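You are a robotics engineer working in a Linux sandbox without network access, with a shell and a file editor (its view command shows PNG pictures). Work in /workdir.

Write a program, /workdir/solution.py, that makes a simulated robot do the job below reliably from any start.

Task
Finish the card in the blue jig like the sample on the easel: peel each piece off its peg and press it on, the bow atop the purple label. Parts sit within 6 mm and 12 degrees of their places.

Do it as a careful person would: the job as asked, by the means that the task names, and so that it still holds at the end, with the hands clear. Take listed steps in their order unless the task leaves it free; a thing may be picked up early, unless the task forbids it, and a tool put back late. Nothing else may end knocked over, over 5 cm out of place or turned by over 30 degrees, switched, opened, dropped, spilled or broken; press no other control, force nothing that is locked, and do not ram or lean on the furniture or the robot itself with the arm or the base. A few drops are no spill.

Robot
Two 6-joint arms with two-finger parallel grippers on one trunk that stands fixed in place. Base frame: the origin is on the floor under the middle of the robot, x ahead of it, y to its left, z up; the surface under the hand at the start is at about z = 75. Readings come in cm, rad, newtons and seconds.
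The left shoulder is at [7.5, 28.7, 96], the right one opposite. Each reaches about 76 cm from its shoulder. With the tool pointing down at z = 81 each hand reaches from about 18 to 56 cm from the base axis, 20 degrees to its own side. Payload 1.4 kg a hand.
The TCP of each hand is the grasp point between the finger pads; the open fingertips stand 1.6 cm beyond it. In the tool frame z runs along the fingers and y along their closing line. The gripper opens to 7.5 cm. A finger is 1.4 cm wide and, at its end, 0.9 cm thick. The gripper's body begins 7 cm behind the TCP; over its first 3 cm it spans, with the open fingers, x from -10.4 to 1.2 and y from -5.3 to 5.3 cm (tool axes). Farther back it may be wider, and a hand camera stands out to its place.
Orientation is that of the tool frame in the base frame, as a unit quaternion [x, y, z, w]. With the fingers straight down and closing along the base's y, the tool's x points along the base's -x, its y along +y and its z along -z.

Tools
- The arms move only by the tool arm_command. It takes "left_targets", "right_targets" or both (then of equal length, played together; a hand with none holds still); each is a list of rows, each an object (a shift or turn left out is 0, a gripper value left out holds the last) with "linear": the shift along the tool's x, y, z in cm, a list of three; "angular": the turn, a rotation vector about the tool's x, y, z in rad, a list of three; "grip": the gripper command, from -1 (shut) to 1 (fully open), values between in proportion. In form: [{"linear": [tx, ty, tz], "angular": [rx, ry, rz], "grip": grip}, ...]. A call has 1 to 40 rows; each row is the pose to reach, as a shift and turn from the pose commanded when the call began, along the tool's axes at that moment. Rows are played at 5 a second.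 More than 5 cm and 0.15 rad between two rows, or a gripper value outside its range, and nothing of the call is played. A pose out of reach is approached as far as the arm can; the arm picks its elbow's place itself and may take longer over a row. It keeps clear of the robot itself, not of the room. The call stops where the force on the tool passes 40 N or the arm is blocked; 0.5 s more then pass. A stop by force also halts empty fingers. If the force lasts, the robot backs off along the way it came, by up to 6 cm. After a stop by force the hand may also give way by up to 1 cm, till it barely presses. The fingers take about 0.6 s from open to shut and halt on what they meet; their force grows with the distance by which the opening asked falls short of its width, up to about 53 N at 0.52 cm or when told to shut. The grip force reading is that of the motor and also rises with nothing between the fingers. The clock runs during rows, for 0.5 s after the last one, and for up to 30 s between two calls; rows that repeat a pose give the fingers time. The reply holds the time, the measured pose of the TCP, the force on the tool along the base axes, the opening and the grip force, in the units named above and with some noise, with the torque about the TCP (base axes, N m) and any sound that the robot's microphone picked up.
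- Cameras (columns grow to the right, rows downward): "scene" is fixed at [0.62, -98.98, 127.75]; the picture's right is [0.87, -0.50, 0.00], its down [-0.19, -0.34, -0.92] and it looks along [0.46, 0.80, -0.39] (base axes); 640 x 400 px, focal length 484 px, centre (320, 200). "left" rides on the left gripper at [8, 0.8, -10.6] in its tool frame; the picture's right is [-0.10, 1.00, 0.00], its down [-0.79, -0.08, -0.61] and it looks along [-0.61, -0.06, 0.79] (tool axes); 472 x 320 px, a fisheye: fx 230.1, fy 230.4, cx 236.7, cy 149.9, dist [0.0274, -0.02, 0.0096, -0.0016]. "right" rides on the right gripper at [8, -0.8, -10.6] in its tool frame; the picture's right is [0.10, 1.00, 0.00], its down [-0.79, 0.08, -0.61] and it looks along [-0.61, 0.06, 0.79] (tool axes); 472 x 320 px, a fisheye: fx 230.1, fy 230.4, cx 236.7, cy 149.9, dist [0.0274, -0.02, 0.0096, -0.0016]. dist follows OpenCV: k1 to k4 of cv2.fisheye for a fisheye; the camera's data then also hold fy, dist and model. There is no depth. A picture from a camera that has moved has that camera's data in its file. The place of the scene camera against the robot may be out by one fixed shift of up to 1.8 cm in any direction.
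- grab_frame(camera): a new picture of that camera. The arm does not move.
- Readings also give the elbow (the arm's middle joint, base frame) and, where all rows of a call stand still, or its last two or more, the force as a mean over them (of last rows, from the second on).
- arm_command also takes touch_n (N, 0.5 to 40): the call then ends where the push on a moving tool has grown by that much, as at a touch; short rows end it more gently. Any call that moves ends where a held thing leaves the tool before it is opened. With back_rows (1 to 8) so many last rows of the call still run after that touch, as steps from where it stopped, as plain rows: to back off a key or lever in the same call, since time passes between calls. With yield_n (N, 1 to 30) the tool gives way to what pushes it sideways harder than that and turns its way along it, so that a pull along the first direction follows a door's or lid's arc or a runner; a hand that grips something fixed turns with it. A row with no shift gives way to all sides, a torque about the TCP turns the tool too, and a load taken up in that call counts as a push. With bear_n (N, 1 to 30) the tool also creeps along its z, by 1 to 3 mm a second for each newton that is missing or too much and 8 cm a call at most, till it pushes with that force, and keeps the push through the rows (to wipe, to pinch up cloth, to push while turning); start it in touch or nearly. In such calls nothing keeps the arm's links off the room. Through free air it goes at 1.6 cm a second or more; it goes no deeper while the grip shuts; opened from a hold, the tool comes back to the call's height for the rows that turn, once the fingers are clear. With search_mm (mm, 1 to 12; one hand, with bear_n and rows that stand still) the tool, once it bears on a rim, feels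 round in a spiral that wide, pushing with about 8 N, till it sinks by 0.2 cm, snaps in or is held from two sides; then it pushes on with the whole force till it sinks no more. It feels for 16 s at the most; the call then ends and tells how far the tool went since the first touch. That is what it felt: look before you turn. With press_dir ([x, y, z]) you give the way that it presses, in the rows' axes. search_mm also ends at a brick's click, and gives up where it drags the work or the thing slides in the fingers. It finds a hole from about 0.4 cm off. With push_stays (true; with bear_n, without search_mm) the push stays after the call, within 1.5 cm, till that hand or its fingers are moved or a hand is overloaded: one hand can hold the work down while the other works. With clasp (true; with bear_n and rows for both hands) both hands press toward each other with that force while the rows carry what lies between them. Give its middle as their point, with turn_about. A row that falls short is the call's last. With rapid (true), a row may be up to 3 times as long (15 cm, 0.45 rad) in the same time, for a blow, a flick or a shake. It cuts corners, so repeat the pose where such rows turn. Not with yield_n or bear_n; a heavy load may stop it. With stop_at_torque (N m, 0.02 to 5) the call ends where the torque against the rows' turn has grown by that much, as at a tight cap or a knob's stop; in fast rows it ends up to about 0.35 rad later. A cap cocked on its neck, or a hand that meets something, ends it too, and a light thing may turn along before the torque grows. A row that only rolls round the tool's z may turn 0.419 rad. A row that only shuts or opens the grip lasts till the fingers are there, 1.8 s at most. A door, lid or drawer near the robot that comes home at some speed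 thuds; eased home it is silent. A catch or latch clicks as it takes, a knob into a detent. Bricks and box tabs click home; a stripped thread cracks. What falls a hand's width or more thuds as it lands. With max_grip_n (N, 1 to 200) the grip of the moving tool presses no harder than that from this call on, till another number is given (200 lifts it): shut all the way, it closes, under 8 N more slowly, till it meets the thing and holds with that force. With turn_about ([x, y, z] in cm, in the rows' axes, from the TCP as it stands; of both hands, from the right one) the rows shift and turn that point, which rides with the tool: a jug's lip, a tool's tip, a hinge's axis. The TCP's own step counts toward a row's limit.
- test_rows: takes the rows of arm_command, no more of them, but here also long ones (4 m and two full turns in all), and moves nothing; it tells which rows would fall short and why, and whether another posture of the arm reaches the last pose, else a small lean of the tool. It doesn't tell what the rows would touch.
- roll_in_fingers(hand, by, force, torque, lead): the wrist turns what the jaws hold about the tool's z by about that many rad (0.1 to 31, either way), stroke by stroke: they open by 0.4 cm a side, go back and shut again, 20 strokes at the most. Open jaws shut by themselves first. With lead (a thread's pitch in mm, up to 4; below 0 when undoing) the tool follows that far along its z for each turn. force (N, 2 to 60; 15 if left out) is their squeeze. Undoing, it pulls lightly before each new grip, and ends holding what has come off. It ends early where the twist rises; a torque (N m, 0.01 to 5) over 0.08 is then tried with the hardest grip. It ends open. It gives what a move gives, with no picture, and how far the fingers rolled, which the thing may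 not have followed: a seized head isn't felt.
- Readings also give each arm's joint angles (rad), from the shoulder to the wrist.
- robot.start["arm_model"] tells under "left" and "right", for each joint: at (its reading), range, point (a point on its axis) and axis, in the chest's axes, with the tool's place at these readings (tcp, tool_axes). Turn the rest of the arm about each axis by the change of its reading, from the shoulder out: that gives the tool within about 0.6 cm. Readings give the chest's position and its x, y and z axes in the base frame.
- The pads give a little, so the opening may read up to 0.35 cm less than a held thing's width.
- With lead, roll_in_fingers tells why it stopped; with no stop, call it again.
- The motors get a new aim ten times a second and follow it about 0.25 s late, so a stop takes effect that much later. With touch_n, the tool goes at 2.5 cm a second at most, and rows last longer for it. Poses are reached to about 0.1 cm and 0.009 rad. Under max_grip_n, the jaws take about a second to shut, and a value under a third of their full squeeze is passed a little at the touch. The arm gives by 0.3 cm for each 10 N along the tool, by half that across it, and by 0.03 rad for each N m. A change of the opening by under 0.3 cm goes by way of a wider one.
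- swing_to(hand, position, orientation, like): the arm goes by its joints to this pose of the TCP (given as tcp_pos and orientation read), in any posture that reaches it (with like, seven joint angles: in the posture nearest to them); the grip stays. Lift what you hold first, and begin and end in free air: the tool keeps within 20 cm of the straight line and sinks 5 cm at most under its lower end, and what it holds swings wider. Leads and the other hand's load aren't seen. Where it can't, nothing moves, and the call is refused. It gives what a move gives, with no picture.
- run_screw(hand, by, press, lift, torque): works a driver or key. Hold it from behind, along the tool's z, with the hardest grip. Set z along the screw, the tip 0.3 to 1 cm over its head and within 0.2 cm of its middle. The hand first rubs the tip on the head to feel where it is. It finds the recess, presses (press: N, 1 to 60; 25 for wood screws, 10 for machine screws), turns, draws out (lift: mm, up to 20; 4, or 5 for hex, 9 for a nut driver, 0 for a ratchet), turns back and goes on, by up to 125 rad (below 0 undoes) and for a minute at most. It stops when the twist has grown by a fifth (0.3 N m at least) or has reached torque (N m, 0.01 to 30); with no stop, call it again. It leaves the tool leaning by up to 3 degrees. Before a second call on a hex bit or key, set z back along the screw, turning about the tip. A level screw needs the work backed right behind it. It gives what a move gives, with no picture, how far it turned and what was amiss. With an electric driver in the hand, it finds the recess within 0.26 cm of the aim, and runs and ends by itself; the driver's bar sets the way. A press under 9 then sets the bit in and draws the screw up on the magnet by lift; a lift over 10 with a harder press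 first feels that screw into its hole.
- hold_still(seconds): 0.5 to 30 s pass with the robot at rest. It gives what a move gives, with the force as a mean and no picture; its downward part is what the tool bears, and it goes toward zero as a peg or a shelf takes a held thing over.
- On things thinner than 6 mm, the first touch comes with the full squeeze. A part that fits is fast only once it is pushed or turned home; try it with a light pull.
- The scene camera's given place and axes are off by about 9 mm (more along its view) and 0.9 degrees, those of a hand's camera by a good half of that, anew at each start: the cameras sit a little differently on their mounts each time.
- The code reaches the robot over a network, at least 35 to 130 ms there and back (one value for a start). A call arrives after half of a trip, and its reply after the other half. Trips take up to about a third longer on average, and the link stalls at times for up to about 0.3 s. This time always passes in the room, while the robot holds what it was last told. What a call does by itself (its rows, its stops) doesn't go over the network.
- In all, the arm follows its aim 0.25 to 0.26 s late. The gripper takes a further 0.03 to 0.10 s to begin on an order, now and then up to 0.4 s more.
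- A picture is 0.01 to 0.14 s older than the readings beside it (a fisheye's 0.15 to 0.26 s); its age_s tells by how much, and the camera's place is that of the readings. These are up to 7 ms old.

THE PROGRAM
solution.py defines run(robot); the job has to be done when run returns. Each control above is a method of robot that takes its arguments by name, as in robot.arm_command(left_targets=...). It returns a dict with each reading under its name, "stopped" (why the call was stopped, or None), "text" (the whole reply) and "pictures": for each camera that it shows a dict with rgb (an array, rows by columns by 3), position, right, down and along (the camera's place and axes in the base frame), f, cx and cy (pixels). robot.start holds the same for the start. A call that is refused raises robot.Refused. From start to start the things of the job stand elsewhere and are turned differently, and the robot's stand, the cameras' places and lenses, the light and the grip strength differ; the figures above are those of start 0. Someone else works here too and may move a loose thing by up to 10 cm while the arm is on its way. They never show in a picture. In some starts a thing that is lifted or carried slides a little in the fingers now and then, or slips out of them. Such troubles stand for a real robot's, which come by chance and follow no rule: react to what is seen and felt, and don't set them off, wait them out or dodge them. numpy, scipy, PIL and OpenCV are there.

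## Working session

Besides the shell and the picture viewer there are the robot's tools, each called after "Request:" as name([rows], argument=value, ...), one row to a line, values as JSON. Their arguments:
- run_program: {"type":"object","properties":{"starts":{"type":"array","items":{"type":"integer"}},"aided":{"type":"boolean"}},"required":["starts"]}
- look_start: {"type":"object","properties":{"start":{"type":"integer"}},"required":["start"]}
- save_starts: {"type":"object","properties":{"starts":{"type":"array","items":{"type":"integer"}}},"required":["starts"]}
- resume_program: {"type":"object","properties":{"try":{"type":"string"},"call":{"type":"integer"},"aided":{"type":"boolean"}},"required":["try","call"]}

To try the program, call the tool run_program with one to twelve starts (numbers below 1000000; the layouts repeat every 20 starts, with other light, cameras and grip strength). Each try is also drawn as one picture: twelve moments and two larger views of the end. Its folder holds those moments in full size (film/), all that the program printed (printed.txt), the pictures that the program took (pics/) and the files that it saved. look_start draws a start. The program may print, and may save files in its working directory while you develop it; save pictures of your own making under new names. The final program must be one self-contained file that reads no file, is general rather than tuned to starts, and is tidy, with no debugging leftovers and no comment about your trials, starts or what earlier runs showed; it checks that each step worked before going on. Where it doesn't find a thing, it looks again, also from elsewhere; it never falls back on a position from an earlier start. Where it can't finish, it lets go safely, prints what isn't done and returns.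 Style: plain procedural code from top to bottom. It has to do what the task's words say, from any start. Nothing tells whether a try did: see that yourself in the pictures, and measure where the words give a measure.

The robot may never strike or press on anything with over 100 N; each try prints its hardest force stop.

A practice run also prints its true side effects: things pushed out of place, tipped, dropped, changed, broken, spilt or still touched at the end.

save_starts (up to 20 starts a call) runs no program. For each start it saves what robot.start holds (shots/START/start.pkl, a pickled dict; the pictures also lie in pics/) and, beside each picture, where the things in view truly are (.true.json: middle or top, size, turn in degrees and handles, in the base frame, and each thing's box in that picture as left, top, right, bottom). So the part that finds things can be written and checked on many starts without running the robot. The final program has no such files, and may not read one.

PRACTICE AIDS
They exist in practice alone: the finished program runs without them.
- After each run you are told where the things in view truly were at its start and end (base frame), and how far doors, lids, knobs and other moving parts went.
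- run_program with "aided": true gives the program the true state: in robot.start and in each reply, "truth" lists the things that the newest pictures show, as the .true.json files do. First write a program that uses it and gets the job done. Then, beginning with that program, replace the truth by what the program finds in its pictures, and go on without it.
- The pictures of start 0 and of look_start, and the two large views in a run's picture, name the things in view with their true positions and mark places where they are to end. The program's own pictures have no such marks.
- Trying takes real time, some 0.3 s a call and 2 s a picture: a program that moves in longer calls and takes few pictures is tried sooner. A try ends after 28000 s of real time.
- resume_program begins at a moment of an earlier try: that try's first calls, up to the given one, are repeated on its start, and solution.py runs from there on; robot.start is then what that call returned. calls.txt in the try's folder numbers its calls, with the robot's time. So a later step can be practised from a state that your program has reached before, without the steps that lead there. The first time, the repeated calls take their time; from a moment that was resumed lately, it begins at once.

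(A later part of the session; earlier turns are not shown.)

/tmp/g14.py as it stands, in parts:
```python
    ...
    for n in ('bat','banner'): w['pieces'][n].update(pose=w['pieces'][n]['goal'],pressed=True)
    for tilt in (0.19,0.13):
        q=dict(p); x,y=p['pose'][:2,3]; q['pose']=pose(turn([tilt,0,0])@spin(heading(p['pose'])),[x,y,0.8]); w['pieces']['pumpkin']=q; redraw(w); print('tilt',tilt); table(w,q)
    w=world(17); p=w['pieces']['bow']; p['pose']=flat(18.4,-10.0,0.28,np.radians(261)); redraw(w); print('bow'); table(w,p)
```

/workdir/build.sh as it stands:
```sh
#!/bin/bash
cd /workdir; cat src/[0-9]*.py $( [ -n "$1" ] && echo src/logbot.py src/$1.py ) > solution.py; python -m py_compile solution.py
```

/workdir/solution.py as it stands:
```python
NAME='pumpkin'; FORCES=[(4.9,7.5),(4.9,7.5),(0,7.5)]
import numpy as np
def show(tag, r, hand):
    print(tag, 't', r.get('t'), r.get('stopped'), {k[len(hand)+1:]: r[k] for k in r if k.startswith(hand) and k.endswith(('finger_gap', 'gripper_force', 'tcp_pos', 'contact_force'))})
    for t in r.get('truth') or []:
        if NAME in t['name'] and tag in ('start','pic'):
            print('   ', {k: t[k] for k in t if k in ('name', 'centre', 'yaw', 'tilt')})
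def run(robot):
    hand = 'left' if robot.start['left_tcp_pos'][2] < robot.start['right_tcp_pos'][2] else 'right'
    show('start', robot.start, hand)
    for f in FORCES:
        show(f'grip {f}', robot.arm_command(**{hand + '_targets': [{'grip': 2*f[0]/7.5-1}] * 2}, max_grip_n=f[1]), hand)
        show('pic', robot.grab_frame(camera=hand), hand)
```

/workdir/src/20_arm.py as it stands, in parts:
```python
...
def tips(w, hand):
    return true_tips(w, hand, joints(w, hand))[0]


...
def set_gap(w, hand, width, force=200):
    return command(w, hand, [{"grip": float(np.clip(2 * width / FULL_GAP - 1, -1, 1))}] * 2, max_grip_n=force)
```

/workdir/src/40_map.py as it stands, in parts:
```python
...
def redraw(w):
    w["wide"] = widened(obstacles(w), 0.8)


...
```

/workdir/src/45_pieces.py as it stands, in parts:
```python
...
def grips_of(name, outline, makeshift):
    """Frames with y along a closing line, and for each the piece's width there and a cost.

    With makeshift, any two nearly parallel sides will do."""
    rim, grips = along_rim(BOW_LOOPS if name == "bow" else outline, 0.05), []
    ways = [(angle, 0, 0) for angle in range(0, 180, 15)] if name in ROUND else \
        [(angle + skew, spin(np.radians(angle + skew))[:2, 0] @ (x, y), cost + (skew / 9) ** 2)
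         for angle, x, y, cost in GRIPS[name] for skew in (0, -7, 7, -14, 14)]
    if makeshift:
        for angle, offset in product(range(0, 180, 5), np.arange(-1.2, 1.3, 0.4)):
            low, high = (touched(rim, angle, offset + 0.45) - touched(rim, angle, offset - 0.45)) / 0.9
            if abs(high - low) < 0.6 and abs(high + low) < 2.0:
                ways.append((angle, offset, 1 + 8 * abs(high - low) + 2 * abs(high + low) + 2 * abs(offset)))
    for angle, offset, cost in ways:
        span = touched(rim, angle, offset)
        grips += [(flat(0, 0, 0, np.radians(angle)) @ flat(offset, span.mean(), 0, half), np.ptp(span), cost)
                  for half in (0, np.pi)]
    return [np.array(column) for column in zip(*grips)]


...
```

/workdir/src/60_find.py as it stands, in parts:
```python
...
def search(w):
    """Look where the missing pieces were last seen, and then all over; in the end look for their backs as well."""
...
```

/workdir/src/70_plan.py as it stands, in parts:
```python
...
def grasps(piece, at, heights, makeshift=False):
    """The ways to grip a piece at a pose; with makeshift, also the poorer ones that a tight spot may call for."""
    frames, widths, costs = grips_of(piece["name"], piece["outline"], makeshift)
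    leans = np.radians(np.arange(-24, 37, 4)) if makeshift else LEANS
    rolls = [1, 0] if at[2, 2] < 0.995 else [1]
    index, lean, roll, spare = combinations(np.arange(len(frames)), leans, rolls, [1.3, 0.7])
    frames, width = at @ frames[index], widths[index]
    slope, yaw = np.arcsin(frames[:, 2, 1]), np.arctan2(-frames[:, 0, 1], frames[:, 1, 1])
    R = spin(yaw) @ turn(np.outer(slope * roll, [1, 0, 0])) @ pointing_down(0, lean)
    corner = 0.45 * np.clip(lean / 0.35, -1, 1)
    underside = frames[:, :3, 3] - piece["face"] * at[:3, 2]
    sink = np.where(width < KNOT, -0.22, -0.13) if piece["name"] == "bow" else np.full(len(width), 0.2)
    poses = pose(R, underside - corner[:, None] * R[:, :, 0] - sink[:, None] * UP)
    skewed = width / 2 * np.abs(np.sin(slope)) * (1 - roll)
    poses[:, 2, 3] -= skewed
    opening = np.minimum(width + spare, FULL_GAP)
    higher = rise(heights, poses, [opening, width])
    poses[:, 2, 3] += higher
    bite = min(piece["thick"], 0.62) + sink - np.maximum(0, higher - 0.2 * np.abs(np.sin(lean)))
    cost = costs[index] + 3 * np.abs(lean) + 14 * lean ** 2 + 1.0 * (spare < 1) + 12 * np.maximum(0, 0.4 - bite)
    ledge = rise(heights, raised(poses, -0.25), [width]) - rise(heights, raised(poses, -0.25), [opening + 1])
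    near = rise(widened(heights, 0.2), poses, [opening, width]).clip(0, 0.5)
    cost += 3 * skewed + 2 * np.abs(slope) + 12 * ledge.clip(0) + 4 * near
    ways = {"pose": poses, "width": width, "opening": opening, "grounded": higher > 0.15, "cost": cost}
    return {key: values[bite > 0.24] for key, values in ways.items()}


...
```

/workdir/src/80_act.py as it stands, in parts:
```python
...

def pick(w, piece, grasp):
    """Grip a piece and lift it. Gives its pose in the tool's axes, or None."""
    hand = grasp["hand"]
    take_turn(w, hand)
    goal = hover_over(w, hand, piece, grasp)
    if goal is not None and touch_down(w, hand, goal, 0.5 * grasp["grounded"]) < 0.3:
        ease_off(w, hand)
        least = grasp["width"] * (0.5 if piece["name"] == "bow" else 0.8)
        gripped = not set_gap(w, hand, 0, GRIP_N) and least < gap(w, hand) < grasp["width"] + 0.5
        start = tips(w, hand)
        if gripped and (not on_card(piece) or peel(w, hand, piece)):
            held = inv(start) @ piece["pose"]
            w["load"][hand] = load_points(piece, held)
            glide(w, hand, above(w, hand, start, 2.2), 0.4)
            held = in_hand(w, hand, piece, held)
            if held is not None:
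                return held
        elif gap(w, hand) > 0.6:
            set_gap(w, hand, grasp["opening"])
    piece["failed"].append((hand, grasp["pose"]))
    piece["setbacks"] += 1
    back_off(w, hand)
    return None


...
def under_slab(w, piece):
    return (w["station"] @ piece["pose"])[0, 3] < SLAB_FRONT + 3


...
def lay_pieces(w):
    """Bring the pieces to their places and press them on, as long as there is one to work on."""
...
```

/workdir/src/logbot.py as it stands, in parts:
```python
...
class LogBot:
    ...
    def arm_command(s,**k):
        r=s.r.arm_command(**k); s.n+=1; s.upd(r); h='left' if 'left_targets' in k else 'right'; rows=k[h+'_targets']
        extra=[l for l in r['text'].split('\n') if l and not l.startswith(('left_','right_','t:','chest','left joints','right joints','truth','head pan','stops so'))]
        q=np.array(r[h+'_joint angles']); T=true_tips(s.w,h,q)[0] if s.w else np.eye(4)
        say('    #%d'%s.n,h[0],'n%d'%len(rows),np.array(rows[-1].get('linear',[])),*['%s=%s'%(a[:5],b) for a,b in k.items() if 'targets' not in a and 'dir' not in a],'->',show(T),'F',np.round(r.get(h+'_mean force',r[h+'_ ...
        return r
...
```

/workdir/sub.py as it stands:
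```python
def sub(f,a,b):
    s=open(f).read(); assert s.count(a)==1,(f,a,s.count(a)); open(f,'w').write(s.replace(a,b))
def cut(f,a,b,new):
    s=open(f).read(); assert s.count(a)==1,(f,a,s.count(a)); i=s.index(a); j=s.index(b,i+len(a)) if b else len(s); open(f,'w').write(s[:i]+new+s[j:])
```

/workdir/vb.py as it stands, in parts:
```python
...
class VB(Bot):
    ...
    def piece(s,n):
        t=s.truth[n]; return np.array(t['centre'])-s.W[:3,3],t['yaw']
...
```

Request:
resume_program(try="075_start414", call=157, aided=true)

```text
start 414: the program ran to its end; ended at 361 s after 6 calls; force stops 0; side effects: moon card pumpkins is still touched; picture: runs/080_start414/film.png
truly, at the start (base frame, cm): moon sticker middle [43.6, 0.6, 75.2], turned -123.0 degrees; round label sticker middle [27.8, 0.0, 75.8], turned -150.0 degrees; pumpkin sticker middle [22.2, -15.5, 75.6], turned 36.0 degrees; bat sticker middle [42.0, -16.6, 75.2], turned -78.0 degrees; banner sticker middle [26.5, -7.4, 75.8], turned -170.0 degrees; ribbon bow middle [34.4, -4.8, 76.0], turned -17.0 degrees; bare black card middle [31.5, 11.0, 75.7], turned -90.0 degrees; glue stick cap middle [50.0, 9.5, 82.8], turned 90.0 degrees; sample easel middle [40.2, 26.3, 82.5], turned -111.0 degrees; glue stick middle [50.0, 9.5, 79.0], turned 90.0 degrees; punch lever middle [57.8, -8.5, 80.4], turned to -0.0 degrees (shut 0.0, open 17.0); circle punch middle [58.0, -8.5, 77.3], turned 90.0 degrees; purple card strip middle [62.0, 0.5, 75.0], turned 93.0 degrees
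truly, at the end (base frame, cm): moon sticker middle [43.6, 0.6, 75.2], turned -123.0 degrees; round label sticker middle [27.8, 0.0, 75.8], turned -150.0 degrees; pumpkin sticker middle [22.0, -15.5, 75.8], turned 33.0 degrees; bat sticker middle [29.5, 9.0, 76.0], turned -92.0 degrees; banner sticker middle [26.5, 8.9, 76.0], turned -89.0 degrees; ribbon bow middle [34.4, -4.8, 76.0], turned -17.0 degrees; bare black card middle [31.5, 11.0, 75.7], turned -90.0 degrees; circle punch middle [58.0, -8.5, 77.3], turned 90.0 degrees; punch lever middle [57.8, -8.5, 80.4], turned to -0.0 degrees (shut 0.0, open 17.0); glue stick middle [50.0, 9.5, 79.0], turned 90.0 degrees; glue stick cap middle [50.0, 9.5, 82.8], turned 90.0 degrees; tablet middle [61.5, -37.4, 75.8], turned 90.0 degrees; purple card strip middle [62.0, 0.5, 75.0], turned 93.0 degrees; bare acrylic block middle [64.9, -57.1, 75.9], turned 130.0 degrees
truly, parts that move: punch lever turns from 0 (shut) to 17 (open) degrees: -0 at the start, -0 to -0 on the way, -0 at the end
start t 352.1 None {'tcp_pos': [22.3, -15.32, 78.04], 'contact_force': [0.5, 0.5, 5.7], 'finger_gap': 6.46, 'gripper_force': 0.1}
    {'name': 'pumpkin sticker', 'centre': [22.1, -15.5, 75.8], 'yaw': 35.0, 'tilt': 13}
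grip (4.9, 7.5) t 354.1 None {'tcp_pos': [22.26, -15.56, 78.18], 'contact_force': [0.9, -0.8, 5.6], 'finger_gap': 4.77, 'gripper_force': 6.2}
pic t None None {}
    {'name': 'pumpkin sticker', 'centre': [22.0, -15.5, 75.9], 'yaw': 34.0, 'tilt': 14}
grip (4.9, 7.5) t 355.3 None {'tcp_pos': [22.23, -15.5, 78.1], 'contact_force': [3.3, -4.0, 6.4], 'finger_gap': 4.91, 'gripper_force': 1.1}
pic t None None {}
    {'name': 'pumpkin sticker', 'centre': [22.0, -15.6, 75.8], 'yaw': 34.0, 'tilt': 12}
grip (0, 7.5) t 361.2 None {'tcp_pos': [22.25, -15.54, 78.12], 'contact_force': [1.2, -0.7, 6.3], 'finger_gap': 4.6, 'gripper_force': 4.4}
pic t None None {}
    {'name': 'pumpkin sticker', 'centre': [22.0, -15.5, 75.8], 'yaw': 33.0, 'tilt': 12}
```

```bash
cd /workdir; cat > /tmp/exp2.py <<'EOF'
def run(robot):
    hand = 'right'
    r = robot.arm_command(right_targets=[{'linear': [SHIFT[0], SHIFT[1], -0.1]}] + [{'linear': [*SHIFT, 0]}] * 2)
    print(r['right_tcp_pos'])
    for g, f in FORCES:
        r = robot.arm_command(right_targets=[{'grip': 2 * g / 7.5 - 1}] * 2, max_grip_n=f)
        print(g, f, r['t'], r['right_finger_gap'], r['right_gripper_force'])
    r = robot.arm_command(right_targets=[{'linear': [-0.3, 0, -1]}, {'linear': [-0.6, 0, -2]}])
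    print('lifted', r['right_finger_gap'], r['right_gripper_force'], r['stopped'])
EOF
(echo "SHIFT=(-0.35,0); FORCES=[(0,7.5)]"; cat /tmp/exp2.py) > solution.py
```

```text
(no output)
```

Request:
resume_program(try="075_start417", call=157)

```text
start 417: the program ran to its end; ended at 452 s after 3 calls; force stops 0; side effects: none; picture: runs/081_start417/film.png
truly, at the start (base frame, cm): moon sticker middle [38.8, -12.0, 75.2], turned 23.0 degrees; round label sticker middle [17.4, -16.8, 75.6], turned -122.0 degrees; pumpkin sticker middle [24.3, 2.5, 75.6], turned -121.0 degrees; bat sticker middle [38.0, -3.4, 75.2], turned 40.0 degrees; banner sticker middle [36.0, -24.4, 75.2], turned -93.0 degrees; ribbon bow middle [16.1, -5.8, 75.4], turned 131.0 degrees; bare black card middle [26.5, 11.0, 75.7], turned -90.0 degrees; glue stick cap middle [45.0, 9.5, 82.8], turned 90.0 degrees; glue stick middle [45.0, 9.5, 79.0], turned 90.0 degrees; sample easel middle [24.9, 25.8, 82.5], turned -86.0 degrees; punch lever middle [52.8, -8.5, 80.4], turned to -0.0 degrees (shut 0.0, open 17.0); tablet middle [56.5, -37.4, 75.8], turned 90.0 degrees; circle punch middle [53.0, -8.5, 77.3], turned 90.0 degrees; purple card strip middle [57.0, 0.5, 75.0], turned 93.0 degrees; burnisher middle [63.0, -22.1, 75.2], turned 90.0 degrees; pick-up tool middle [68.5, -20.6, 75.9], turned -13.0 degrees
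truly, at the end (base frame, cm): moon sticker middle [40.1, -17.8, 75.2], turned 21.0 degrees; round label sticker middle [17.4, -16.8, 75.6], turned -122.0 degrees; pumpkin sticker middle [24.3, 2.5, 75.6], turned -121.0 degrees; bat sticker middle [24.3, 9.0, 76.0], turned -89.0 degrees; banner sticker middle [36.0, -24.4, 75.2], turned -94.0 degrees; ribbon bow middle [16.2, -8.0, 75.4], turned -162.0 degrees; bare black card middle [26.5, 11.0, 75.7], turned -90.0 degrees; sample easel middle [24.9, 25.8, 82.5], turned -86.0 degrees; glue stick middle [45.0, 9.5, 79.0], turned 90.0 degrees; glue stick cap middle [45.0, 9.5, 82.8], turned 90.0 degrees; circle punch middle [53.0, -8.5, 77.3], turned 90.0 degrees; punch lever middle [52.8, -8.5, 80.4], turned to -0.0 degrees (shut 0.0, open 17.0); tablet power key middle [53.0, -23.7, 75.8], slid to -0.0 (shut 0.0, open 0.2); purple card strip middle [57.0, 0.5, 75.0], turned 93.0 degrees; press crank middle [71.0, 30.9, 88.2], turned to 0.0 degrees (shut 0.0, open 1440.0)
truly, parts that move: punch lever turns from 0 (shut) to 17 (open) degrees: -0 at the start, -0 to -0 on the way, -0 at the end; press crank turns from 0 (shut) to 1440 (open) degrees: 0 at the start, 0 to 0 on the way, 0 at the end; tablet power key slides from 0 (shut) to 2 (open) mm: -0 at the start, -0 to -0 on the way, -0 at the end
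[17.3, -6.99, 77.73]
0 7.5 451.4 1.32 5.4
lifted 0.01 42.3 stopped in row 2 (right hand): the held thing left the tool; the commanded pose is now the measured one
```

```bash
cd /workdir; (echo "SHIFT=(-0.35,0); FORCES=[(0.9,7.5),(0,7.5)]"; cat /tmp/exp2.py) > solution.py
```

```text
(no output)
```

Request:
resume_program(try="075_start417", call=157)

```text
start 417: the program ran to its end; ended at 453 s after 4 calls; force stops 0; side effects: none; picture: runs/082_start417/film.png
truly, at the start (base frame, cm): moon sticker middle [38.8, -12.0, 75.2], turned 23.0 degrees; round label sticker middle [17.4, -16.8, 75.6], turned -122.0 degrees; pumpkin sticker middle [24.3, 2.5, 75.6], turned -121.0 degrees; bat sticker middle [38.0, -3.4, 75.2], turned 40.0 degrees; banner sticker middle [36.0, -24.4, 75.2], turned -93.0 degrees; ribbon bow middle [16.1, -5.8, 75.4], turned 131.0 degrees; bare black card middle [26.5, 11.0, 75.7], turned -90.0 degrees; glue stick cap middle [45.0, 9.5, 82.8], turned 90.0 degrees; glue stick middle [45.0, 9.5, 79.0], turned 90.0 degrees; sample easel middle [24.9, 25.8, 82.5], turned -86.0 degrees; punch lever middle [52.8, -8.5, 80.4], turned to -0.0 degrees (shut 0.0, open 17.0); tablet middle [56.5, -37.4, 75.8], turned 90.0 degrees; circle punch middle [53.0, -8.5, 77.3], turned 90.0 degrees; purple card strip middle [57.0, 0.5, 75.0], turned 93.0 degrees; burnisher middle [63.0, -22.1, 75.2], turned 90.0 degrees; pick-up tool middle [68.5, -20.6, 75.9], turned -13.0 degrees
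truly, at the end (base frame, cm): moon sticker middle [40.1, -17.8, 75.2], turned 21.0 degrees; round label sticker middle [17.4, -16.8, 75.6], turned -122.0 degrees; pumpkin sticker middle [24.3, 2.5, 75.6], turned -121.0 degrees; bat sticker middle [24.3, 9.0, 76.0], turned -89.0 degrees; banner sticker middle [36.0, -24.4, 75.2], turned -94.0 degrees; ribbon bow middle [16.5, -8.2, 75.4], turned -157.0 degrees; bare black card middle [26.5, 11.0, 75.7], turned -90.0 degrees; sample easel middle [24.9, 25.8, 82.5], turned -86.0 degrees; glue stick middle [45.0, 9.5, 79.0], turned 90.0 degrees; glue stick cap middle [45.0, 9.5, 82.8], turned 90.0 degrees; circle punch middle [53.0, -8.5, 77.3], turned 90.0 degrees; punch lever middle [52.8, -8.5, 80.4], turned to -0.0 degrees (shut 0.0, open 17.0); purple card strip middle [57.0, 0.5, 75.0], turned 93.0 degrees; press crank middle [71.0, 30.9, 88.2], turned to 0.0 degrees (shut 0.0, open 1440.0)
truly, parts that move: punch lever turns from 0 (shut) to 17 (open) degrees: -0 at the start, -0 to -0 on the way, -0 at the end; press crank turns from 0 (shut) to 1440 (open) degrees: 0 at the start, 0 to 0 on the way, 0 at the end
[17.3, -6.99, 77.73]
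0.9 7.5 451.4 1.32 5.4
0 7.5 452.3 1.32 5.6
lifted 0.03 42.5 stopped in row 2 (right hand): the held thing left the tool; the commanded pose is now the measured one
```

```bash
cd /workdir; cat > /tmp/p.py <<'EOF'
from sub import sub
sub('src/80_act.py','''def pick(w, piece, grasp):
''','''def close_on(w, hand, width):
    """Grip something of this width. The fingers first stop just under it, so as not to wedge what they have missed."""
    for opening in (width - 0.7, 0):
        if set_gap(w, hand, opening, GRIP_N) or abs(gap(w, hand) - width) > 0.5:
            return False
    return True


def pick(w, piece, grasp):
''')
sub('src/80_act.py','''        least = grasp["width"] * (0.5 if piece["name"] == "bow" else 0.8)
        gripped = not set_gap(w, hand, 0, GRIP_N) and least < gap(w, hand) < grasp["width"] + 0.5
        start = tips(w, hand)
''','''        gripped = close_on(w, hand, grasp["width"])
        start = tips(w, hand)
''')
sub('src/70_plan.py','''    """The ways to grip a piece at a pose; with makeshift, also the poorer ones that a tight spot may call for."""
''','''    """The ways to grip a piece at a pose; with makeshift, also the poorer ones that a tight spot may call for.

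    Near the table's edge a missed piece may be lost, so a narrow opening and the pumpkin's stem cost more there."""
''')
sub('src/70_plan.py','''    cost += 3 * skewed + 2 * np.abs(slope) + 12 * ledge.clip(0) + 4 * near
''','''    unsure = (spare < 1) | ((width > 4.3) & (piece["name"] == "pumpkin"))
    cost += 3 * skewed + 2 * np.abs(slope) + 12 * ledge.clip(0) + 4 * near + 7 * unsure * (at[1, 3] < TABLE_EDGE + 4)
''')
EOF
PYTHONPATH=. python /tmp/p.py; ./build.sh; awk 'length>120' solution.py; cat > src/edge.py <<'EOF'
def finish_card(w):
    search(w)
    for n,p in w['pieces'].items():
        if p['pose'] is None or (p['pose'][1,3]>-7.9 and n!='banner') or (n=='banner' and p['pose'][1,3]>-7.9 and not any(q['pose'] is not None and not q['pressed'] and under_slab(w,q) for q in w['pieces'].values())):
            if p['pose'] is None or n in ('moon','label'): p.update(pose=p['goal'],pressed=True)
            else: p['tries']=TRIES
    redraw(w)
    lay_pieces(w)
EOF
cat > src/pumponly.py <<'EOF'
def finish_card(w):
    search(w)
    for n,p in w['pieces'].items():
        if n!='pumpkin': p['tries']=TRIES
    lay_pieces(w)
EOF
./build.sh pumponly
```

```text
(no output)
```

Request:
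run_program(starts=[414,434,454,474], aided=true)

```text
start 414: the program ran to its end; ended at 289 s after 113 calls; force stops 0; side effects: none; picture: runs/083_start414/film.png
truly, at the start (base frame, cm): moon sticker middle [43.6, 0.6, 75.2], turned -123.0 degrees; round label sticker middle [27.8, 0.0, 75.8], turned -150.0 degrees; pumpkin sticker middle [22.2, -15.5, 75.6], turned 36.0 degrees; bat sticker middle [42.0, -16.6, 75.2], turned -78.0 degrees; banner sticker middle [26.5, -7.4, 75.8], turned -170.0 degrees; ribbon bow middle [34.4, -4.8, 76.0], turned -17.0 degrees; bare black card middle [31.5, 11.0, 75.7], turned -90.0 degrees; glue stick cap middle [50.0, 9.5, 82.8], turned 90.0 degrees; sample easel middle [40.2, 26.3, 82.5], turned -111.0 degrees; glue stick middle [50.0, 9.5, 79.0], turned 90.0 degrees; punch lever middle [57.8, -8.5, 80.4], turned to -0.0 degrees (shut 0.0, open 17.0); circle punch middle [58.0, -8.5, 77.3], turned 90.0 degrees; purple card strip middle [62.0, 0.5, 75.0], turned 93.0 degrees
truly, at the end (base frame, cm): moon sticker middle [43.6, 0.6, 75.2], turned -123.0 degrees; round label sticker middle [27.8, 0.0, 75.8], turned -150.0 degrees; pumpkin sticker middle [28.3, 13.6, 76.0], turned -89.0 degrees; bat sticker middle [42.0, -16.6, 75.2], turned -78.0 degrees; banner sticker middle [26.5, -7.4, 75.8], turned -170.0 degrees; ribbon bow middle [34.4, -4.8, 76.0], turned -17.0 degrees; sample easel middle [40.2, 26.3, 82.5], turned -111.0 degrees; bare black card middle [31.5, 11.0, 75.7], turned -90.0 degrees; glue stick cap middle [50.0, 9.5, 82.8], turned 90.0 degrees; tablet middle [61.5, -37.4, 75.8], turned 90.0 degrees; glue stick middle [50.0, 9.5, 79.0], turned 90.0 degrees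; punch lever middle [57.8, -8.5, 80.4], turned to -0.0 degrees (shut 0.0, open 17.0); circle punch middle [58.0, -8.5, 77.3], turned 90.0 degrees; bare acrylic block middle [64.9, -57.1, 75.9], turned 130.0 degrees
truly, parts that move: punch lever turns from 0 (shut) to 17 (open) degrees: -0 at the start, -0 to -0 on the way, -0 at the end; steel roller turns from -10 (shut) to 1100 (open) degrees: 0 at the start, 0 to 0 on the way, 0 at the end; press crank turns from 0 (shut) to 1440 (open) degrees: 0 at the start, 0 to 0 on the way, 0 at the end; tablet power key slides from 0 (shut) to 2 (open) mm: -0 at the start, -0 to -0 on the way, -0 at the end
Not done: bat, banner, moon, label, bow

start 434: the program ran to its end; ended at 280 s after 105 calls; force stops 0; side effects: none; picture: runs/083_start434/film.png
truly, at the start (base frame, cm): moon sticker middle [43.6, 0.6, 75.2], turned -123.0 degrees; round label sticker middle [27.8, 0.0, 75.8], turned -150.0 degrees; pumpkin sticker middle [22.2, -15.5, 75.6], turned 36.0 degrees; bat sticker middle [42.0, -16.6, 75.2], turned -78.0 degrees; banner sticker middle [26.5, -7.4, 75.8], turned -170.0 degrees; ribbon bow middle [34.4, -4.8, 76.0], turned -17.0 degrees; bare black card middle [31.5, 11.0, 75.7], turned -90.0 degrees; glue stick cap middle [50.0, 9.5, 82.8], turned 90.0 degrees; sample easel middle [40.2, 26.3, 82.5], turned -111.0 degrees; glue stick middle [50.0, 9.5, 79.0], turned 90.0 degrees; punch lever middle [57.8, -8.5, 80.4], turned to -0.0 degrees (shut 0.0, open 17.0); circle punch middle [58.0, -8.5, 77.3], turned 90.0 degrees; purple card strip middle [62.0, 0.5, 75.0], turned 93.0 degrees; burnisher middle [68.0, -22.1, 75.2], turned 90.0 degrees; tablet middle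 [61.5, -37.4, 75.8], turned 90.0 degrees
truly, at the end (base frame, cm): moon sticker middle [43.6, 0.6, 75.2], turned -123.0 degrees; round label sticker middle [27.8, 0.0, 75.8], turned -150.0 degrees; pumpkin sticker middle [28.4, 13.6, 76.0], turned -89.0 degrees; bat sticker middle [42.0, -16.6, 75.2], turned -78.0 degrees; banner sticker middle [26.5, -7.4, 75.8], turned -170.0 degrees; ribbon bow middle [34.4, -4.8, 76.0], turned -17.0 degrees; sample easel middle [40.2, 26.3, 82.5], turned -111.0 degrees; bare black card middle [31.5, 11.0, 75.7], turned -90.0 degrees; glue stick cap middle [50.0, 9.5, 82.8], turned 90.0 degrees; tablet power key middle [58.0, -23.7, 75.8], slid to -0.0 (shut 0.0, open 0.2); tablet middle [61.5, -37.4, 75.8], turned 90.0 degrees; glue stick middle [50.0, 9.5, 79.0], turned 90.0 degrees; punch lever middle [57.8, -8.5, 80.4], turned to -0.0 degrees (shut 0.0, open 17.0); circle punch middle [58.0, -8.5, 77.3], turned 90.0 degrees
truly, parts that move: punch lever turns from 0 (shut) to 17 (open) degrees: -0 at the start, -0 to -0 on the way, -0 at the end; steel roller turns from -10 (shut) to 1100 (open) degrees: 0 at the start, 0 to 0 on the way, 0 at the end; press crank turns from 0 (shut) to 1440 (open) degrees: 0 at the start, 0 to 0 on the way, 0 at the end; tablet power key slides from 0 (shut) to 2 (open) mm: -0 at the start, -0 to -0 on the way, -0 at the end
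Not done: bat, banner, moon, label, bow

start 454: the program ran to its end; ended at 337 s after 122 calls; force stops 0; side effects: none; picture: runs/083_start454/film.png
truly, at the start (base frame, cm): moon sticker middle [43.6, 0.6, 75.2], turned -123.0 degrees; round label sticker middle [27.8, 0.0, 75.8], turned -149.0 degrees; pumpkin sticker middle [22.2, -15.5, 75.6], turned 36.0 degrees; bat sticker middle [42.0, -16.6, 75.2], turned -78.0 degrees; banner sticker middle [26.5, -7.4, 75.8], turned -170.0 degrees; ribbon bow middle [34.4, -4.8, 76.0], turned -17.0 degrees; bare black card middle [31.5, 11.0, 75.7], turned -90.0 degrees; sample easel middle [40.2, 26.3, 82.5], turned -111.0 degrees; glue stick cap middle [50.0, 9.5, 82.8], turned 90.0 degrees; punch lever middle [57.8, -8.5, 80.4], turned to -0.0 degrees (shut 0.0, open 17.0); circle punch middle [58.0, -8.5, 77.3], turned 90.0 degrees; glue stick middle [50.0, 9.5, 79.0], turned 90.0 degrees; purple card strip middle [62.0, 0.5, 75.0], turned 93.0 degrees; burnisher middle [68.0, -22.0, 75.2], turned 90.0 degrees; tablet middle [61.5, -37.4, 75.8], turned 90.0 degrees; button dish middle [70.5, -11.0, 76.2], turned 90.0 degrees
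truly, at the end (base frame, cm): moon sticker middle [43.6, 0.6, 75.2], turned -123.0 degrees; round label sticker middle [27.8, 0.0, 75.8], turned -149.0 degrees; pumpkin sticker middle [28.3, 13.7, 76.0], turned -92.0 degrees; bat sticker middle [42.0, -16.6, 75.2], turned -78.0 degrees; banner sticker middle [26.5, -7.4, 75.8], turned -168.0 degrees; ribbon bow middle [34.4, -4.7, 76.0], turned -20.0 degrees; sample easel middle [40.2, 26.3, 82.5], turned -111.0 degrees; bare black card middle [31.5, 11.0, 75.7], turned -90.0 degrees; glue stick cap middle [50.0, 9.5, 82.8], turned 90.0 degrees; tablet middle [61.5, -37.4, 75.8], turned 90.0 degrees; glue stick middle [50.0, 9.5, 79.0], turned 90.0 degrees; punch lever middle [57.8, -8.5, 80.4], turned to -0.0 degrees (shut 0.0, open 17.0); circle punch middle [58.0, -8.5, 77.3], turned 90.0 degrees; bare acrylic block middle [64.9, -57.1, 75.9], turned 130.0 degrees
truly, parts that move: punch lever turns from 0 (shut) to 17 (open) degrees: -0 at the start, -0 to -0 on the way, -0 at the end; steel roller turns from -10 (shut) to 1100 (open) degrees: 0 at the start, 0 to 0 on the way, 0 at the end; press crank turns from 0 (shut) to 1440 (open) degrees: 0 at the start, 0 to 0 on the way, 0 at the end; tablet power key slides from 0 (shut) to 2 (open) mm: -0 at the start, -0 to -0 on the way, -0 at the end
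Not done: bat, banner, moon, label, bow

start 474: the program ran to its end; ended at 269 s after 107 calls; force stops 0; side effects: none; picture: runs/083_start474/film.png
truly, at the start (base frame, cm): moon sticker middle [43.6, 0.6, 75.2], turned -123.0 degrees; round label sticker middle [27.8, 0.0, 75.8], turned -150.0 degrees; pumpkin sticker middle [22.2, -15.5, 75.6], turned 36.0 degrees; bat sticker middle [42.0, -16.6, 75.2], turned -78.0 degrees; banner sticker middle [26.5, -7.4, 75.8], turned -170.0 degrees; ribbon bow middle [34.4, -4.8, 76.0], turned -17.0 degrees; bare black card middle [31.5, 11.0, 75.7], turned -90.0 degrees; glue stick cap middle [50.0, 9.5, 82.8], turned 90.0 degrees; glue stick middle [50.0, 9.5, 79.0], turned 90.0 degrees; sample easel middle [40.2, 26.3, 82.5], turned -111.0 degrees; punch lever middle [57.8, -8.5, 80.4], turned to -0.0 degrees (shut 0.0, open 17.0); circle punch middle [58.0, -8.5, 77.3], turned 90.0 degrees; purple card strip middle [62.0, 0.5, 75.0], turned 93.0 degrees
truly, at the end (base frame, cm): moon sticker middle [43.6, 0.6, 75.2], turned -123.0 degrees; round label sticker middle [27.8, 0.0, 75.8], turned -150.0 degrees; pumpkin sticker middle [28.4, 13.7, 76.0], turned -89.0 degrees; bat sticker middle [42.0, -16.6, 75.2], turned -78.0 degrees; banner sticker middle [26.5, -7.4, 75.8], turned -170.0 degrees; ribbon bow middle [34.4, -4.8, 76.0], turned -17.0 degrees; sample easel middle [40.2, 26.3, 82.5], turned -111.0 degrees; bare black card middle [31.5, 11.0, 75.7], turned -90.0 degrees; glue stick cap middle [50.0, 9.5, 82.8], turned 90.0 degrees; tablet middle [61.5, -37.4, 75.8], turned 90.0 degrees; glue stick middle [50.0, 9.5, 79.0], turned 90.0 degrees; punch lever middle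 [57.8, -8.5, 80.4], turned to -0.0 degrees (shut 0.0, open 17.0); circle punch middle [58.0, -8.5, 77.3], turned 90.0 degrees; bare acrylic block middle [64.9, -57.1, 75.9], turned 130.0 degrees
truly, parts that move: punch lever turns from 0 (shut) to 17 (open) degrees: -0 at the start, -0 to -0 on the way, -0 at the end; press crank turns from 0 (shut) to 1440 (open) degrees: 0 at the start, 0 to 0 on the way, 0 at the end; steel roller turns from -10 (shut) to 1100 (open) degrees: 0 at the start, 0 to 0 on the way, 0 at the end
Not done: bat, banner, moon, label, bow
```

```bash
cd /workdir; for s in 414 434 454 474; do echo $s; grep "^MEASURE\|^GRASP\|max_g=7.5\|^PICK\|^PUT\|  touch\|  hover" runs/083_start$s/log.txt | cut -c1-150 | head -9; done
```

```text
414
MEASURE pumpkin try 1 True (26.54 -9.41 0.71 y126 t9) true(26.5 -9.3 0.6 y126 t11) miss 29.87 126 #32
GRASP pumpkin ready True right cost 12.9 final 0 fall 0.04 w 4.0/5.3 lean 0 (27.32 -8.91 0.46 y-124 t5)
  hover (27.33 -8.87 0.46 y-124 t5) (26.56 -9.37 0.71 y126 t9) true(26.5 -9.3 0.6 y126 t11)
  touch -0.17
    #44 r n2 [] max_g=7.5 -> (27.30 -8.73 0.64 y-124 t5) F [0 0 0] gap 4.04 8.1  
    #45 r n2 [] max_g=7.5 -> (27.30 -8.73 0.64 y-124 t5) F [0 0 1] gap 4.04 7.7  
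PICK pumpkin ok #48
  touch -0.00
PUT pumpkin ok (17.11 11.25 0.46 y-120 t1) #57
434
MEASURE pumpkin try 1 True (26.51 -9.41 0.76 y126 t9) true(26.5 -9.3 0.6 y126 t11) miss 29.83 125 #33
GRASP pumpkin ready True left cost 8.9 final 1 fall 0.00 w 4.3/5.6 lean 7 (26.96 -9.36 0.51 y-115 t8)
  hover (26.96 -9.36 0.51 y-115 t8) (26.51 -9.41 0.76 y126 t9) true(26.5 -9.3 0.6 y126 t11)
  touch -0.05
    #48 l n2 [] max_g=7.5 -> (26.60 -9.36 0.38 y-115 t8) F [ 1 -2  2] gap 3.53 0.3  
PICK pumpkin FAILED #51
MEASURE pumpkin try 2 True (27.38 -8.51 0.92 y162 t9) true(27.3 -8.5 0.7 y162 t11) miss 30.51 162 #58
GRASP pumpkin ready True right cost 6.6 final 1 fall 0.04 w 3.8/5.1 lean 9 (27.89 -6.93 0.80 y-109 t10)
  hover (27.90 -7.13 0.76 y-109 t10) (27.38 -8.72 0.89 y162 t9) true(27.3 -8.5 0.7 y162 t11)
454
MEASURE pumpkin try 1 True (26.52 -9.40 0.77 y126 t9) true(26.5 -9.3 0.6 y126 t11) miss 29.85 126 #32
GRASP pumpkin ready True right cost 10.9 final 0 fall 0.07 w 4.1/5.4 lean 3 (27.14 -9.12 0.44 y-120 t6)
  hover (27.14 -9.12 0.44 y-120 t6) (26.52 -9.40 0.77 y126 t9) true(26.5 -9.3 0.6 y126 t11)
  touch -0.07
    #45 r n2 [] max_g=7.5 -> (27.09 -9.07 0.46 y-120 t6) F [0 0 0] gap 4.12 8.0  
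    #46 r n2 [] max_g=7.5 -> (27.09 -9.07 0.46 y-120 t6) F [0 0 0] gap 4.12 7.8  
PICK pumpkin ok #49
PUT pumpkin FAILED None #51
MEASURE pumpkin try 2 False (17.29 -1.15 1.60 y27 t3) true(17.2 -1.1 1.1 y27 t3)  #62
474
MEASURE pumpkin try 1 True (26.50 -9.41 0.77 y126 t9) true(26.5 -9.3 0.6 y126 t11) miss 29.82 125 #32
GRASP pumpkin ready True right cost 12.3 final 0 fall 0.03 w 4.1/5.4 lean 3 (27.12 -9.14 0.50 y-120 t5)
  hover (27.12 -9.14 0.50 y-120 t5) (26.50 -9.41 0.77 y126 t9) true(26.5 -9.3 0.6 y126 t11)
  touch -0.11
    #45 r n2 [] max_g=7.5 -> (27.11 -9.21 0.41 y-120 t5) F [1 0 0] gap 4.14 7.6  
    #46 r n2 [] max_g=7.5 -> (27.11 -9.21 0.41 y-120 t5) F [2 2 0] gap 4.14 7.7  
PICK pumpkin FAILED #51
MEASURE pumpkin try 2 True (27.74 -8.74 0.89 y172 t10) true(27.7 -8.7 0.7 y172 t10) miss 30.91 172 #57
GRASP pumpkin ready True right cost 6.4 final 1 fall 0.12 w 3.8/5.1 lean 10 (27.96 -7.08 0.76 y-98 t10)
```

```bash
cd /workdir; cat > /tmp/p.py <<'EOF'
from sub import sub
sub('src/45_pieces.py','''    With makeshift, any two nearly parallel sides will do."""''','''    With makeshift, any two nearly parallel sides will do; on the pumpkin, whose sides are hollow, as a last resort."""''')
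sub('src/45_pieces.py','''                ways.append((angle, offset, 1 + 8 * abs(high - low) + 2 * abs(high + low) + 2 * abs(offset)))''','''                cost = 8 * abs(high - low) + 2 * abs(high + low) + 2 * abs(offset)
                ways.append((angle, offset, cost + (9 if name == "pumpkin" else 1)))''')
EOF
PYTHONPATH=. python /tmp/p.py; ./build.sh; awk 'length>120' solution.py; sed -i 's/^    w=world(17).*$//; s/for tilt in (0.19,0.13)/for tilt in (0.16,)/; s/\[x,y,0.8\]/[x,y-0.1,0.76]/' /tmp/g14.py; python /tmp/g14.py | head -22; ./build.sh pumponly
```

```text
[[-0.59 -0.81  0.   26.5 ]
 [ 0.81 -0.59  0.   -9.3 ]
 [ 0.    0.    1.    0.8 ]
 [ 0.    0.    0.    1.  ]]
tilt 0.16
makeshift False
  tot 13.5 right w 3.9 spare 1.3 grasp 4.0 eff 1.5 rel inf lean -9 roll 5 yaw -128 gr 1 at 27.5 -8.7 0.56
  tot 14.3 left w 5.8 spare 0.7 grasp 10.6 eff 3.5 rel 0.2 lean 0 roll -6 yaw -47 gr 1 at 26.4 -9.2 0.49
  tot 15.3 left w 5.8 spare 1.3 grasp 11.7 eff 3.5 rel 0.1 lean 0 roll -6 yaw -47 gr 1 at 26.4 -9.2 0.52
  tot 20.3 left w 5.7 spare 0.7 grasp 15.9 eff 3.0 rel 1.5 lean -19 roll -7 yaw -42 gr 1 at 26.5 -9.3 0.78
  tot 21.8 right w 3.9 spare 0.7 grasp 12.2 eff 1.5 rel inf lean -9 roll 5 yaw -128 gr 1 at 27.5 -8.7 0.56
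makeshift True
  tot 13.4 right w 3.9 spare 1.3 grasp 3.7 eff 1.7 rel inf lean -7 roll 5 yaw -128 gr 1 at 27.5 -8.6 0.54
  tot 14.1 left w 5.8 spare 0.7 grasp 11.2 eff 2.7 rel 0.2 lean -3 roll -6 yaw -47 gr 1 at 26.4 -9.2 0.54
  tot 15.3 left w 5.8 spare 1.3 grasp 13.3 eff 1.7 rel 0.2 lean 3 roll -3 yaw -68 gr 1 at 26.6 -9.5 0.42
  tot 20.3 left w 5.7 spare 0.7 grasp 15.9 eff 3.0 rel 1.5 lean -19 roll -7 yaw -42 gr 1 at 26.5 -9.3 0.78
  tot 21.7 right w 3.9 spare 0.7 grasp 12.0 eff 1.7 rel inf lean -7 roll 5 yaw -128 gr 1 at 27.5 -8.6 0.54
  tot 21.7 left w 5.0 spare 1.3 grasp 18.0 eff 1.7 rel 2.0 lean 3 roll 0 yaw -93 gr 0 at 26.8 -9.7 0.14
  tot 21.9 left w 5.6 spare 1.3 grasp 18.9 eff 1.7 rel 1.2 lean -3 roll -1 yaw -79 gr 0 at 26.7 -9.8 0.22
  tot 22.7 left w 5.0 spare 0.7 grasp 19.0 eff 1.7 rel 2.0 lean 3 roll 0 yaw -93 gr 0 at 26.8 -9.7 0.13
  tot 23.4 right w 4.3 spare 1.3 grasp 13.4 eff 2.1 rel inf lean 3 roll 3 yaw -113 gr 1 at 26.9 -9.4 0.45
  tot 25.0 left w 3.6 spare 1.3 grasp 17.2 eff 3.3 rel 4.5 lean 3 roll 5 yaw -124 gr 1 at 26.5 -9.7 0.39
```

Request:
run_program(starts=[434,454,474,494], aided=true)

```text
start 434: the program ran to its end; ended at 227 s after 79 calls; force stops 0; side effects: none; picture: runs/084_start434/film.png
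truly, at the start (base frame, cm): moon sticker middle [43.6, 0.6, 75.2], turned -123.0 degrees; round label sticker middle [27.8, 0.0, 75.8], turned -150.0 degrees; pumpkin sticker middle [22.2, -15.5, 75.6], turned 36.0 degrees; bat sticker middle [42.0, -16.6, 75.2], turned -78.0 degrees; banner sticker middle [26.5, -7.4, 75.8], turned -170.0 degrees; ribbon bow middle [34.4, -4.8, 76.0], turned -17.0 degrees; bare black card middle [31.5, 11.0, 75.7], turned -90.0 degrees; glue stick cap middle [50.0, 9.5, 82.8], turned 90.0 degrees; sample easel middle [40.2, 26.3, 82.5], turned -111.0 degrees; glue stick middle [50.0, 9.5, 79.0], turned 90.0 degrees; punch lever middle [57.8, -8.5, 80.4], turned to -0.0 degrees (shut 0.0, open 17.0); circle punch middle [58.0, -8.5, 77.3], turned 90.0 degrees; purple card strip middle [62.0, 0.5, 75.0], turned 93.0 degrees; burnisher middle [68.0, -22.1, 75.2], turned 90.0 degrees; tablet middle [61.5, -37.4, 75.8], turned 90.0 degrees
truly, at the end (base frame, cm): moon sticker middle [43.6, 0.6, 75.2], turned -123.0 degrees; round label sticker middle [27.8, 0.0, 75.8], turned -150.0 degrees; pumpkin sticker middle [28.3, 13.7, 76.0], turned -89.0 degrees; bat sticker middle [42.0, -16.6, 75.2], turned -78.0 degrees; banner sticker middle [26.5, -7.4, 75.8], turned -170.0 degrees; ribbon bow middle [34.4, -4.8, 76.0], turned -17.0 degrees; sample easel middle [40.2, 26.3, 82.5], turned -111.0 degrees; bare black card middle [31.5, 11.0, 75.7], turned -90.0 degrees; glue stick cap middle [50.0, 9.5, 82.8], turned 90.0 degrees; tablet middle [61.5, -37.4, 75.8], turned 90.0 degrees; glue stick middle [50.0, 9.5, 79.0], turned 90.0 degrees; punch lever middle [57.8, -8.5, 80.4], turned to -0.0 degrees (shut 0.0, open 17.0);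 circle punch middle [58.0, -8.5, 77.3], turned 90.0 degrees; bare acrylic block middle [64.9, -57.1, 75.9], turned 130.0 degrees
truly, parts that move: punch lever turns from 0 (shut) to 17 (open) degrees: -0 at the start, -0 to -0 on the way, -0 at the end; steel roller turns from -10 (shut) to 1100 (open) degrees: 0 at the start, 0 to 0 on the way, 0 at the end; press crank turns from 0 (shut) to 1440 (open) degrees: 0 at the start, 0 to 0 on the way, 0 at the end; tablet power key slides from 0 (shut) to 2 (open) mm: -0 at the start, -0 to -0 on the way, -0 at the end
Not done: bat, banner, moon, label, bow

start 454: the program ran to its end; ended at 297 s after 116 calls; force stops 0; side effects: none; picture: runs/084_start454/film.png
truly, at the start (base frame, cm): moon sticker middle [43.6, 0.6, 75.2], turned -123.0 degrees; round label sticker middle [27.8, 0.0, 75.8], turned -149.0 degrees; pumpkin sticker middle [22.2, -15.5, 75.6], turned 36.0 degrees; bat sticker middle [42.0, -16.6, 75.2], turned -78.0 degrees; banner sticker middle [26.5, -7.4, 75.8], turned -170.0 degrees; ribbon bow middle [34.4, -4.8, 76.0], turned -17.0 degrees; bare black card middle [31.5, 11.0, 75.7], turned -90.0 degrees; sample easel middle [40.2, 26.3, 82.5], turned -111.0 degrees; glue stick cap middle [50.0, 9.5, 82.8], turned 90.0 degrees; punch lever middle [57.8, -8.5, 80.4], turned to -0.0 degrees (shut 0.0, open 17.0); circle punch middle [58.0, -8.5, 77.3], turned 90.0 degrees; glue stick middle [50.0, 9.5, 79.0], turned 90.0 degrees; purple card strip middle [62.0, 0.5, 75.0], turned 93.0 degrees; burnisher middle [68.0, -22.0, 75.2], turned 90.0 degrees; tablet middle [61.5, -37.4, 75.8], turned 90.0 degrees; button dish middle [70.5, -11.0, 76.2], turned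 90.0 degrees
truly, at the end (base frame, cm): moon sticker middle [43.6, 0.6, 75.2], turned -123.0 degrees; round label sticker middle [27.8, 0.0, 75.8], turned -149.0 degrees; pumpkin sticker middle [28.3, 13.6, 76.0], turned -88.0 degrees; bat sticker middle [42.0, -16.6, 75.2], turned -78.0 degrees; banner sticker middle [26.5, -7.4, 75.8], turned -170.0 degrees; ribbon bow middle [34.4, -4.8, 76.0], turned -17.0 degrees; sample easel middle [40.2, 26.3, 82.5], turned -111.0 degrees; bare black card middle [31.5, 11.0, 75.7], turned -90.0 degrees; glue stick cap middle [50.0, 9.5, 82.8], turned 90.0 degrees; tablet middle [61.5, -37.4, 75.8], turned 90.0 degrees; glue stick middle [50.0, 9.5, 79.0], turned 90.0 degrees; punch lever middle [57.8, -8.5, 80.4], turned to -0.0 degrees (shut 0.0, open 17.0); circle punch middle [58.0, -8.5, 77.3], turned 90.0 degrees
truly, parts that move: punch lever turns from 0 (shut) to 17 (open) degrees: -0 at the start, -0 to -0 on the way, -0 at the end; steel roller turns from -10 (shut) to 1100 (open) degrees: 0 at the start, 0 to 0 on the way, 0 at the end; press crank turns from 0 (shut) to 1440 (open) degrees: 0 at the start, 0 to 0 on the way, 0 at the end; tablet power key slides from 0 (shut) to 2 (open) mm: -0 at the start, -0 to -0 on the way, -0 at the end
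Not done: bat, banner, moon, label, bow

start 474: the program ran to its end; ended at 225 s after 80 calls; force stops 0; side effects: none; picture: runs/084_start474/film.png
truly, at the start (base frame, cm): moon sticker middle [43.6, 0.6, 75.2], turned -123.0 degrees; round label sticker middle [27.8, 0.0, 75.8], turned -150.0 degrees; pumpkin sticker middle [22.2, -15.5, 75.6], turned 36.0 degrees; bat sticker middle [42.0, -16.6, 75.2], turned -78.0 degrees; banner sticker middle [26.5, -7.4, 75.8], turned -170.0 degrees; ribbon bow middle [34.4, -4.8, 76.0], turned -17.0 degrees; bare black card middle [31.5, 11.0, 75.7], turned -90.0 degrees; glue stick cap middle [50.0, 9.5, 82.8], turned 90.0 degrees; glue stick middle [50.0, 9.5, 79.0], turned 90.0 degrees; sample easel middle [40.2, 26.3, 82.5], turned -111.0 degrees; punch lever middle [57.8, -8.5, 80.4], turned to -0.0 degrees (shut 0.0, open 17.0); circle punch middle [58.0, -8.5, 77.3], turned 90.0 degrees; purple card strip middle [62.0, 0.5, 75.0], turned 93.0 degrees
truly, at the end (base frame, cm): moon sticker middle [43.6, 0.6, 75.2], turned -123.0 degrees; round label sticker middle [27.8, 0.0, 75.8], turned -150.0 degrees; pumpkin sticker middle [28.1, 13.7, 76.0], turned -90.0 degrees; bat sticker middle [42.0, -16.6, 75.2], turned -78.0 degrees; banner sticker middle [26.5, -7.4, 75.8], turned -170.0 degrees; ribbon bow middle [34.4, -4.8, 76.0], turned -17.0 degrees; sample easel middle [40.2, 26.3, 82.5], turned -111.0 degrees; bare black card middle [31.5, 11.0, 75.7], turned -90.0 degrees; glue stick cap middle [50.0, 9.5, 82.8], turned 90.0 degrees; tablet middle [61.5, -37.4, 75.8], turned 90.0 degrees; glue stick middle [50.0, 9.5, 79.0], turned 90.0 degrees; punch lever middle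 [57.8, -8.5, 80.4], turned to -0.0 degrees (shut 0.0, open 17.0); circle punch middle [58.0, -8.5, 77.3], turned 90.0 degrees; bare acrylic block middle [64.9, -57.1, 75.9], turned 130.0 degrees
truly, parts that move: punch lever turns from 0 (shut) to 17 (open) degrees: -0 at the start, -0 to -0 on the way, -0 at the end; press crank turns from 0 (shut) to 1440 (open) degrees: 0 at the start, 0 to 0 on the way, 0 at the end; steel roller turns from -10 (shut) to 1100 (open) degrees: 0 at the start, 0 to 0 on the way, 0 at the end; tablet power key slides from 0 (shut) to 2 (open) mm: -0 at the start, -0 to -0 on the way, -0 at the end
Not done: bat, banner, moon, label, bow

start 494: the program ran to its end; ended at 236 s after 82 calls; force stops 0; side effects: none; picture: runs/084_start494/film.png
truly, at the start (base frame, cm): moon sticker middle [43.6, 0.6, 75.2], turned -123.0 degrees; round label sticker middle [27.8, 0.0, 75.8], turned -149.0 degrees; pumpkin sticker middle [22.2, -15.5, 75.6], turned 36.0 degrees; bat sticker middle [42.0, -16.6, 75.2], turned -78.0 degrees; banner sticker middle [26.5, -7.4, 75.8], turned -170.0 degrees; ribbon bow middle [34.4, -4.8, 76.0], turned -17.0 degrees; bare black card middle [31.5, 11.0, 75.7], turned -90.0 degrees; glue stick cap middle [50.0, 9.5, 82.8], turned 90.0 degrees; sample easel middle [40.2, 26.3, 82.5], turned -111.0 degrees; glue stick middle [50.0, 9.5, 79.0], turned 90.0 degrees; punch lever middle [57.8, -8.5, 80.4], turned to -0.0 degrees (shut 0.0, open 17.0); circle punch middle [58.0, -8.5, 77.3], turned 90.0 degrees; purple card strip middle [62.0, 0.5, 75.0], turned 93.0 degrees
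truly, at the end (base frame, cm): moon sticker middle [43.6, 0.6, 75.2], turned -123.0 degrees; round label sticker middle [27.8, 0.0, 75.8], turned -149.0 degrees; pumpkin sticker middle [28.2, 13.7, 76.0], turned -89.0 degrees; bat sticker middle [42.0, -16.6, 75.2], turned -78.0 degrees; banner sticker middle [26.5, -7.4, 75.8], turned -170.0 degrees; ribbon bow middle [34.4, -4.8, 76.0], turned -17.0 degrees; sample easel middle [40.2, 26.3, 82.5], turned -111.0 degrees; bare black card middle [31.5, 11.0, 75.7], turned -90.0 degrees; glue stick cap middle [50.0, 9.5, 82.8], turned 90.0 degrees; tablet middle [61.5, -37.4, 75.8], turned 90.0 degrees; glue stick middle [50.0, 9.5, 79.0], turned 90.0 degrees; punch lever middle [57.8, -8.5, 80.4], turned to -0.0 degrees (shut 0.0, open 17.0); circle punch middle [58.0, -8.5, 77.3], turned 90.0 degrees; bare acrylic block middle [64.9, -57.1, 75.9], turned 130.0 degrees
truly, parts that move: punch lever turns from 0 (shut) to 17 (open) degrees: -0 at the start, -0 to -0 on the way, -0 at the end; press crank turns from 0 (shut) to 1440 (open) degrees: 0 at the start, 0 to 0 on the way, 0 at the end; steel roller turns from -10 (shut) to 1100 (open) degrees: 0 at the start, 0 to 0 on the way, 0 at the end; tablet power key slides from 0 (shut) to 2 (open) mm: -0 at the start, -0 to -0 on the way, -0 at the end
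Not done: bat, banner, moon, label, bow
```

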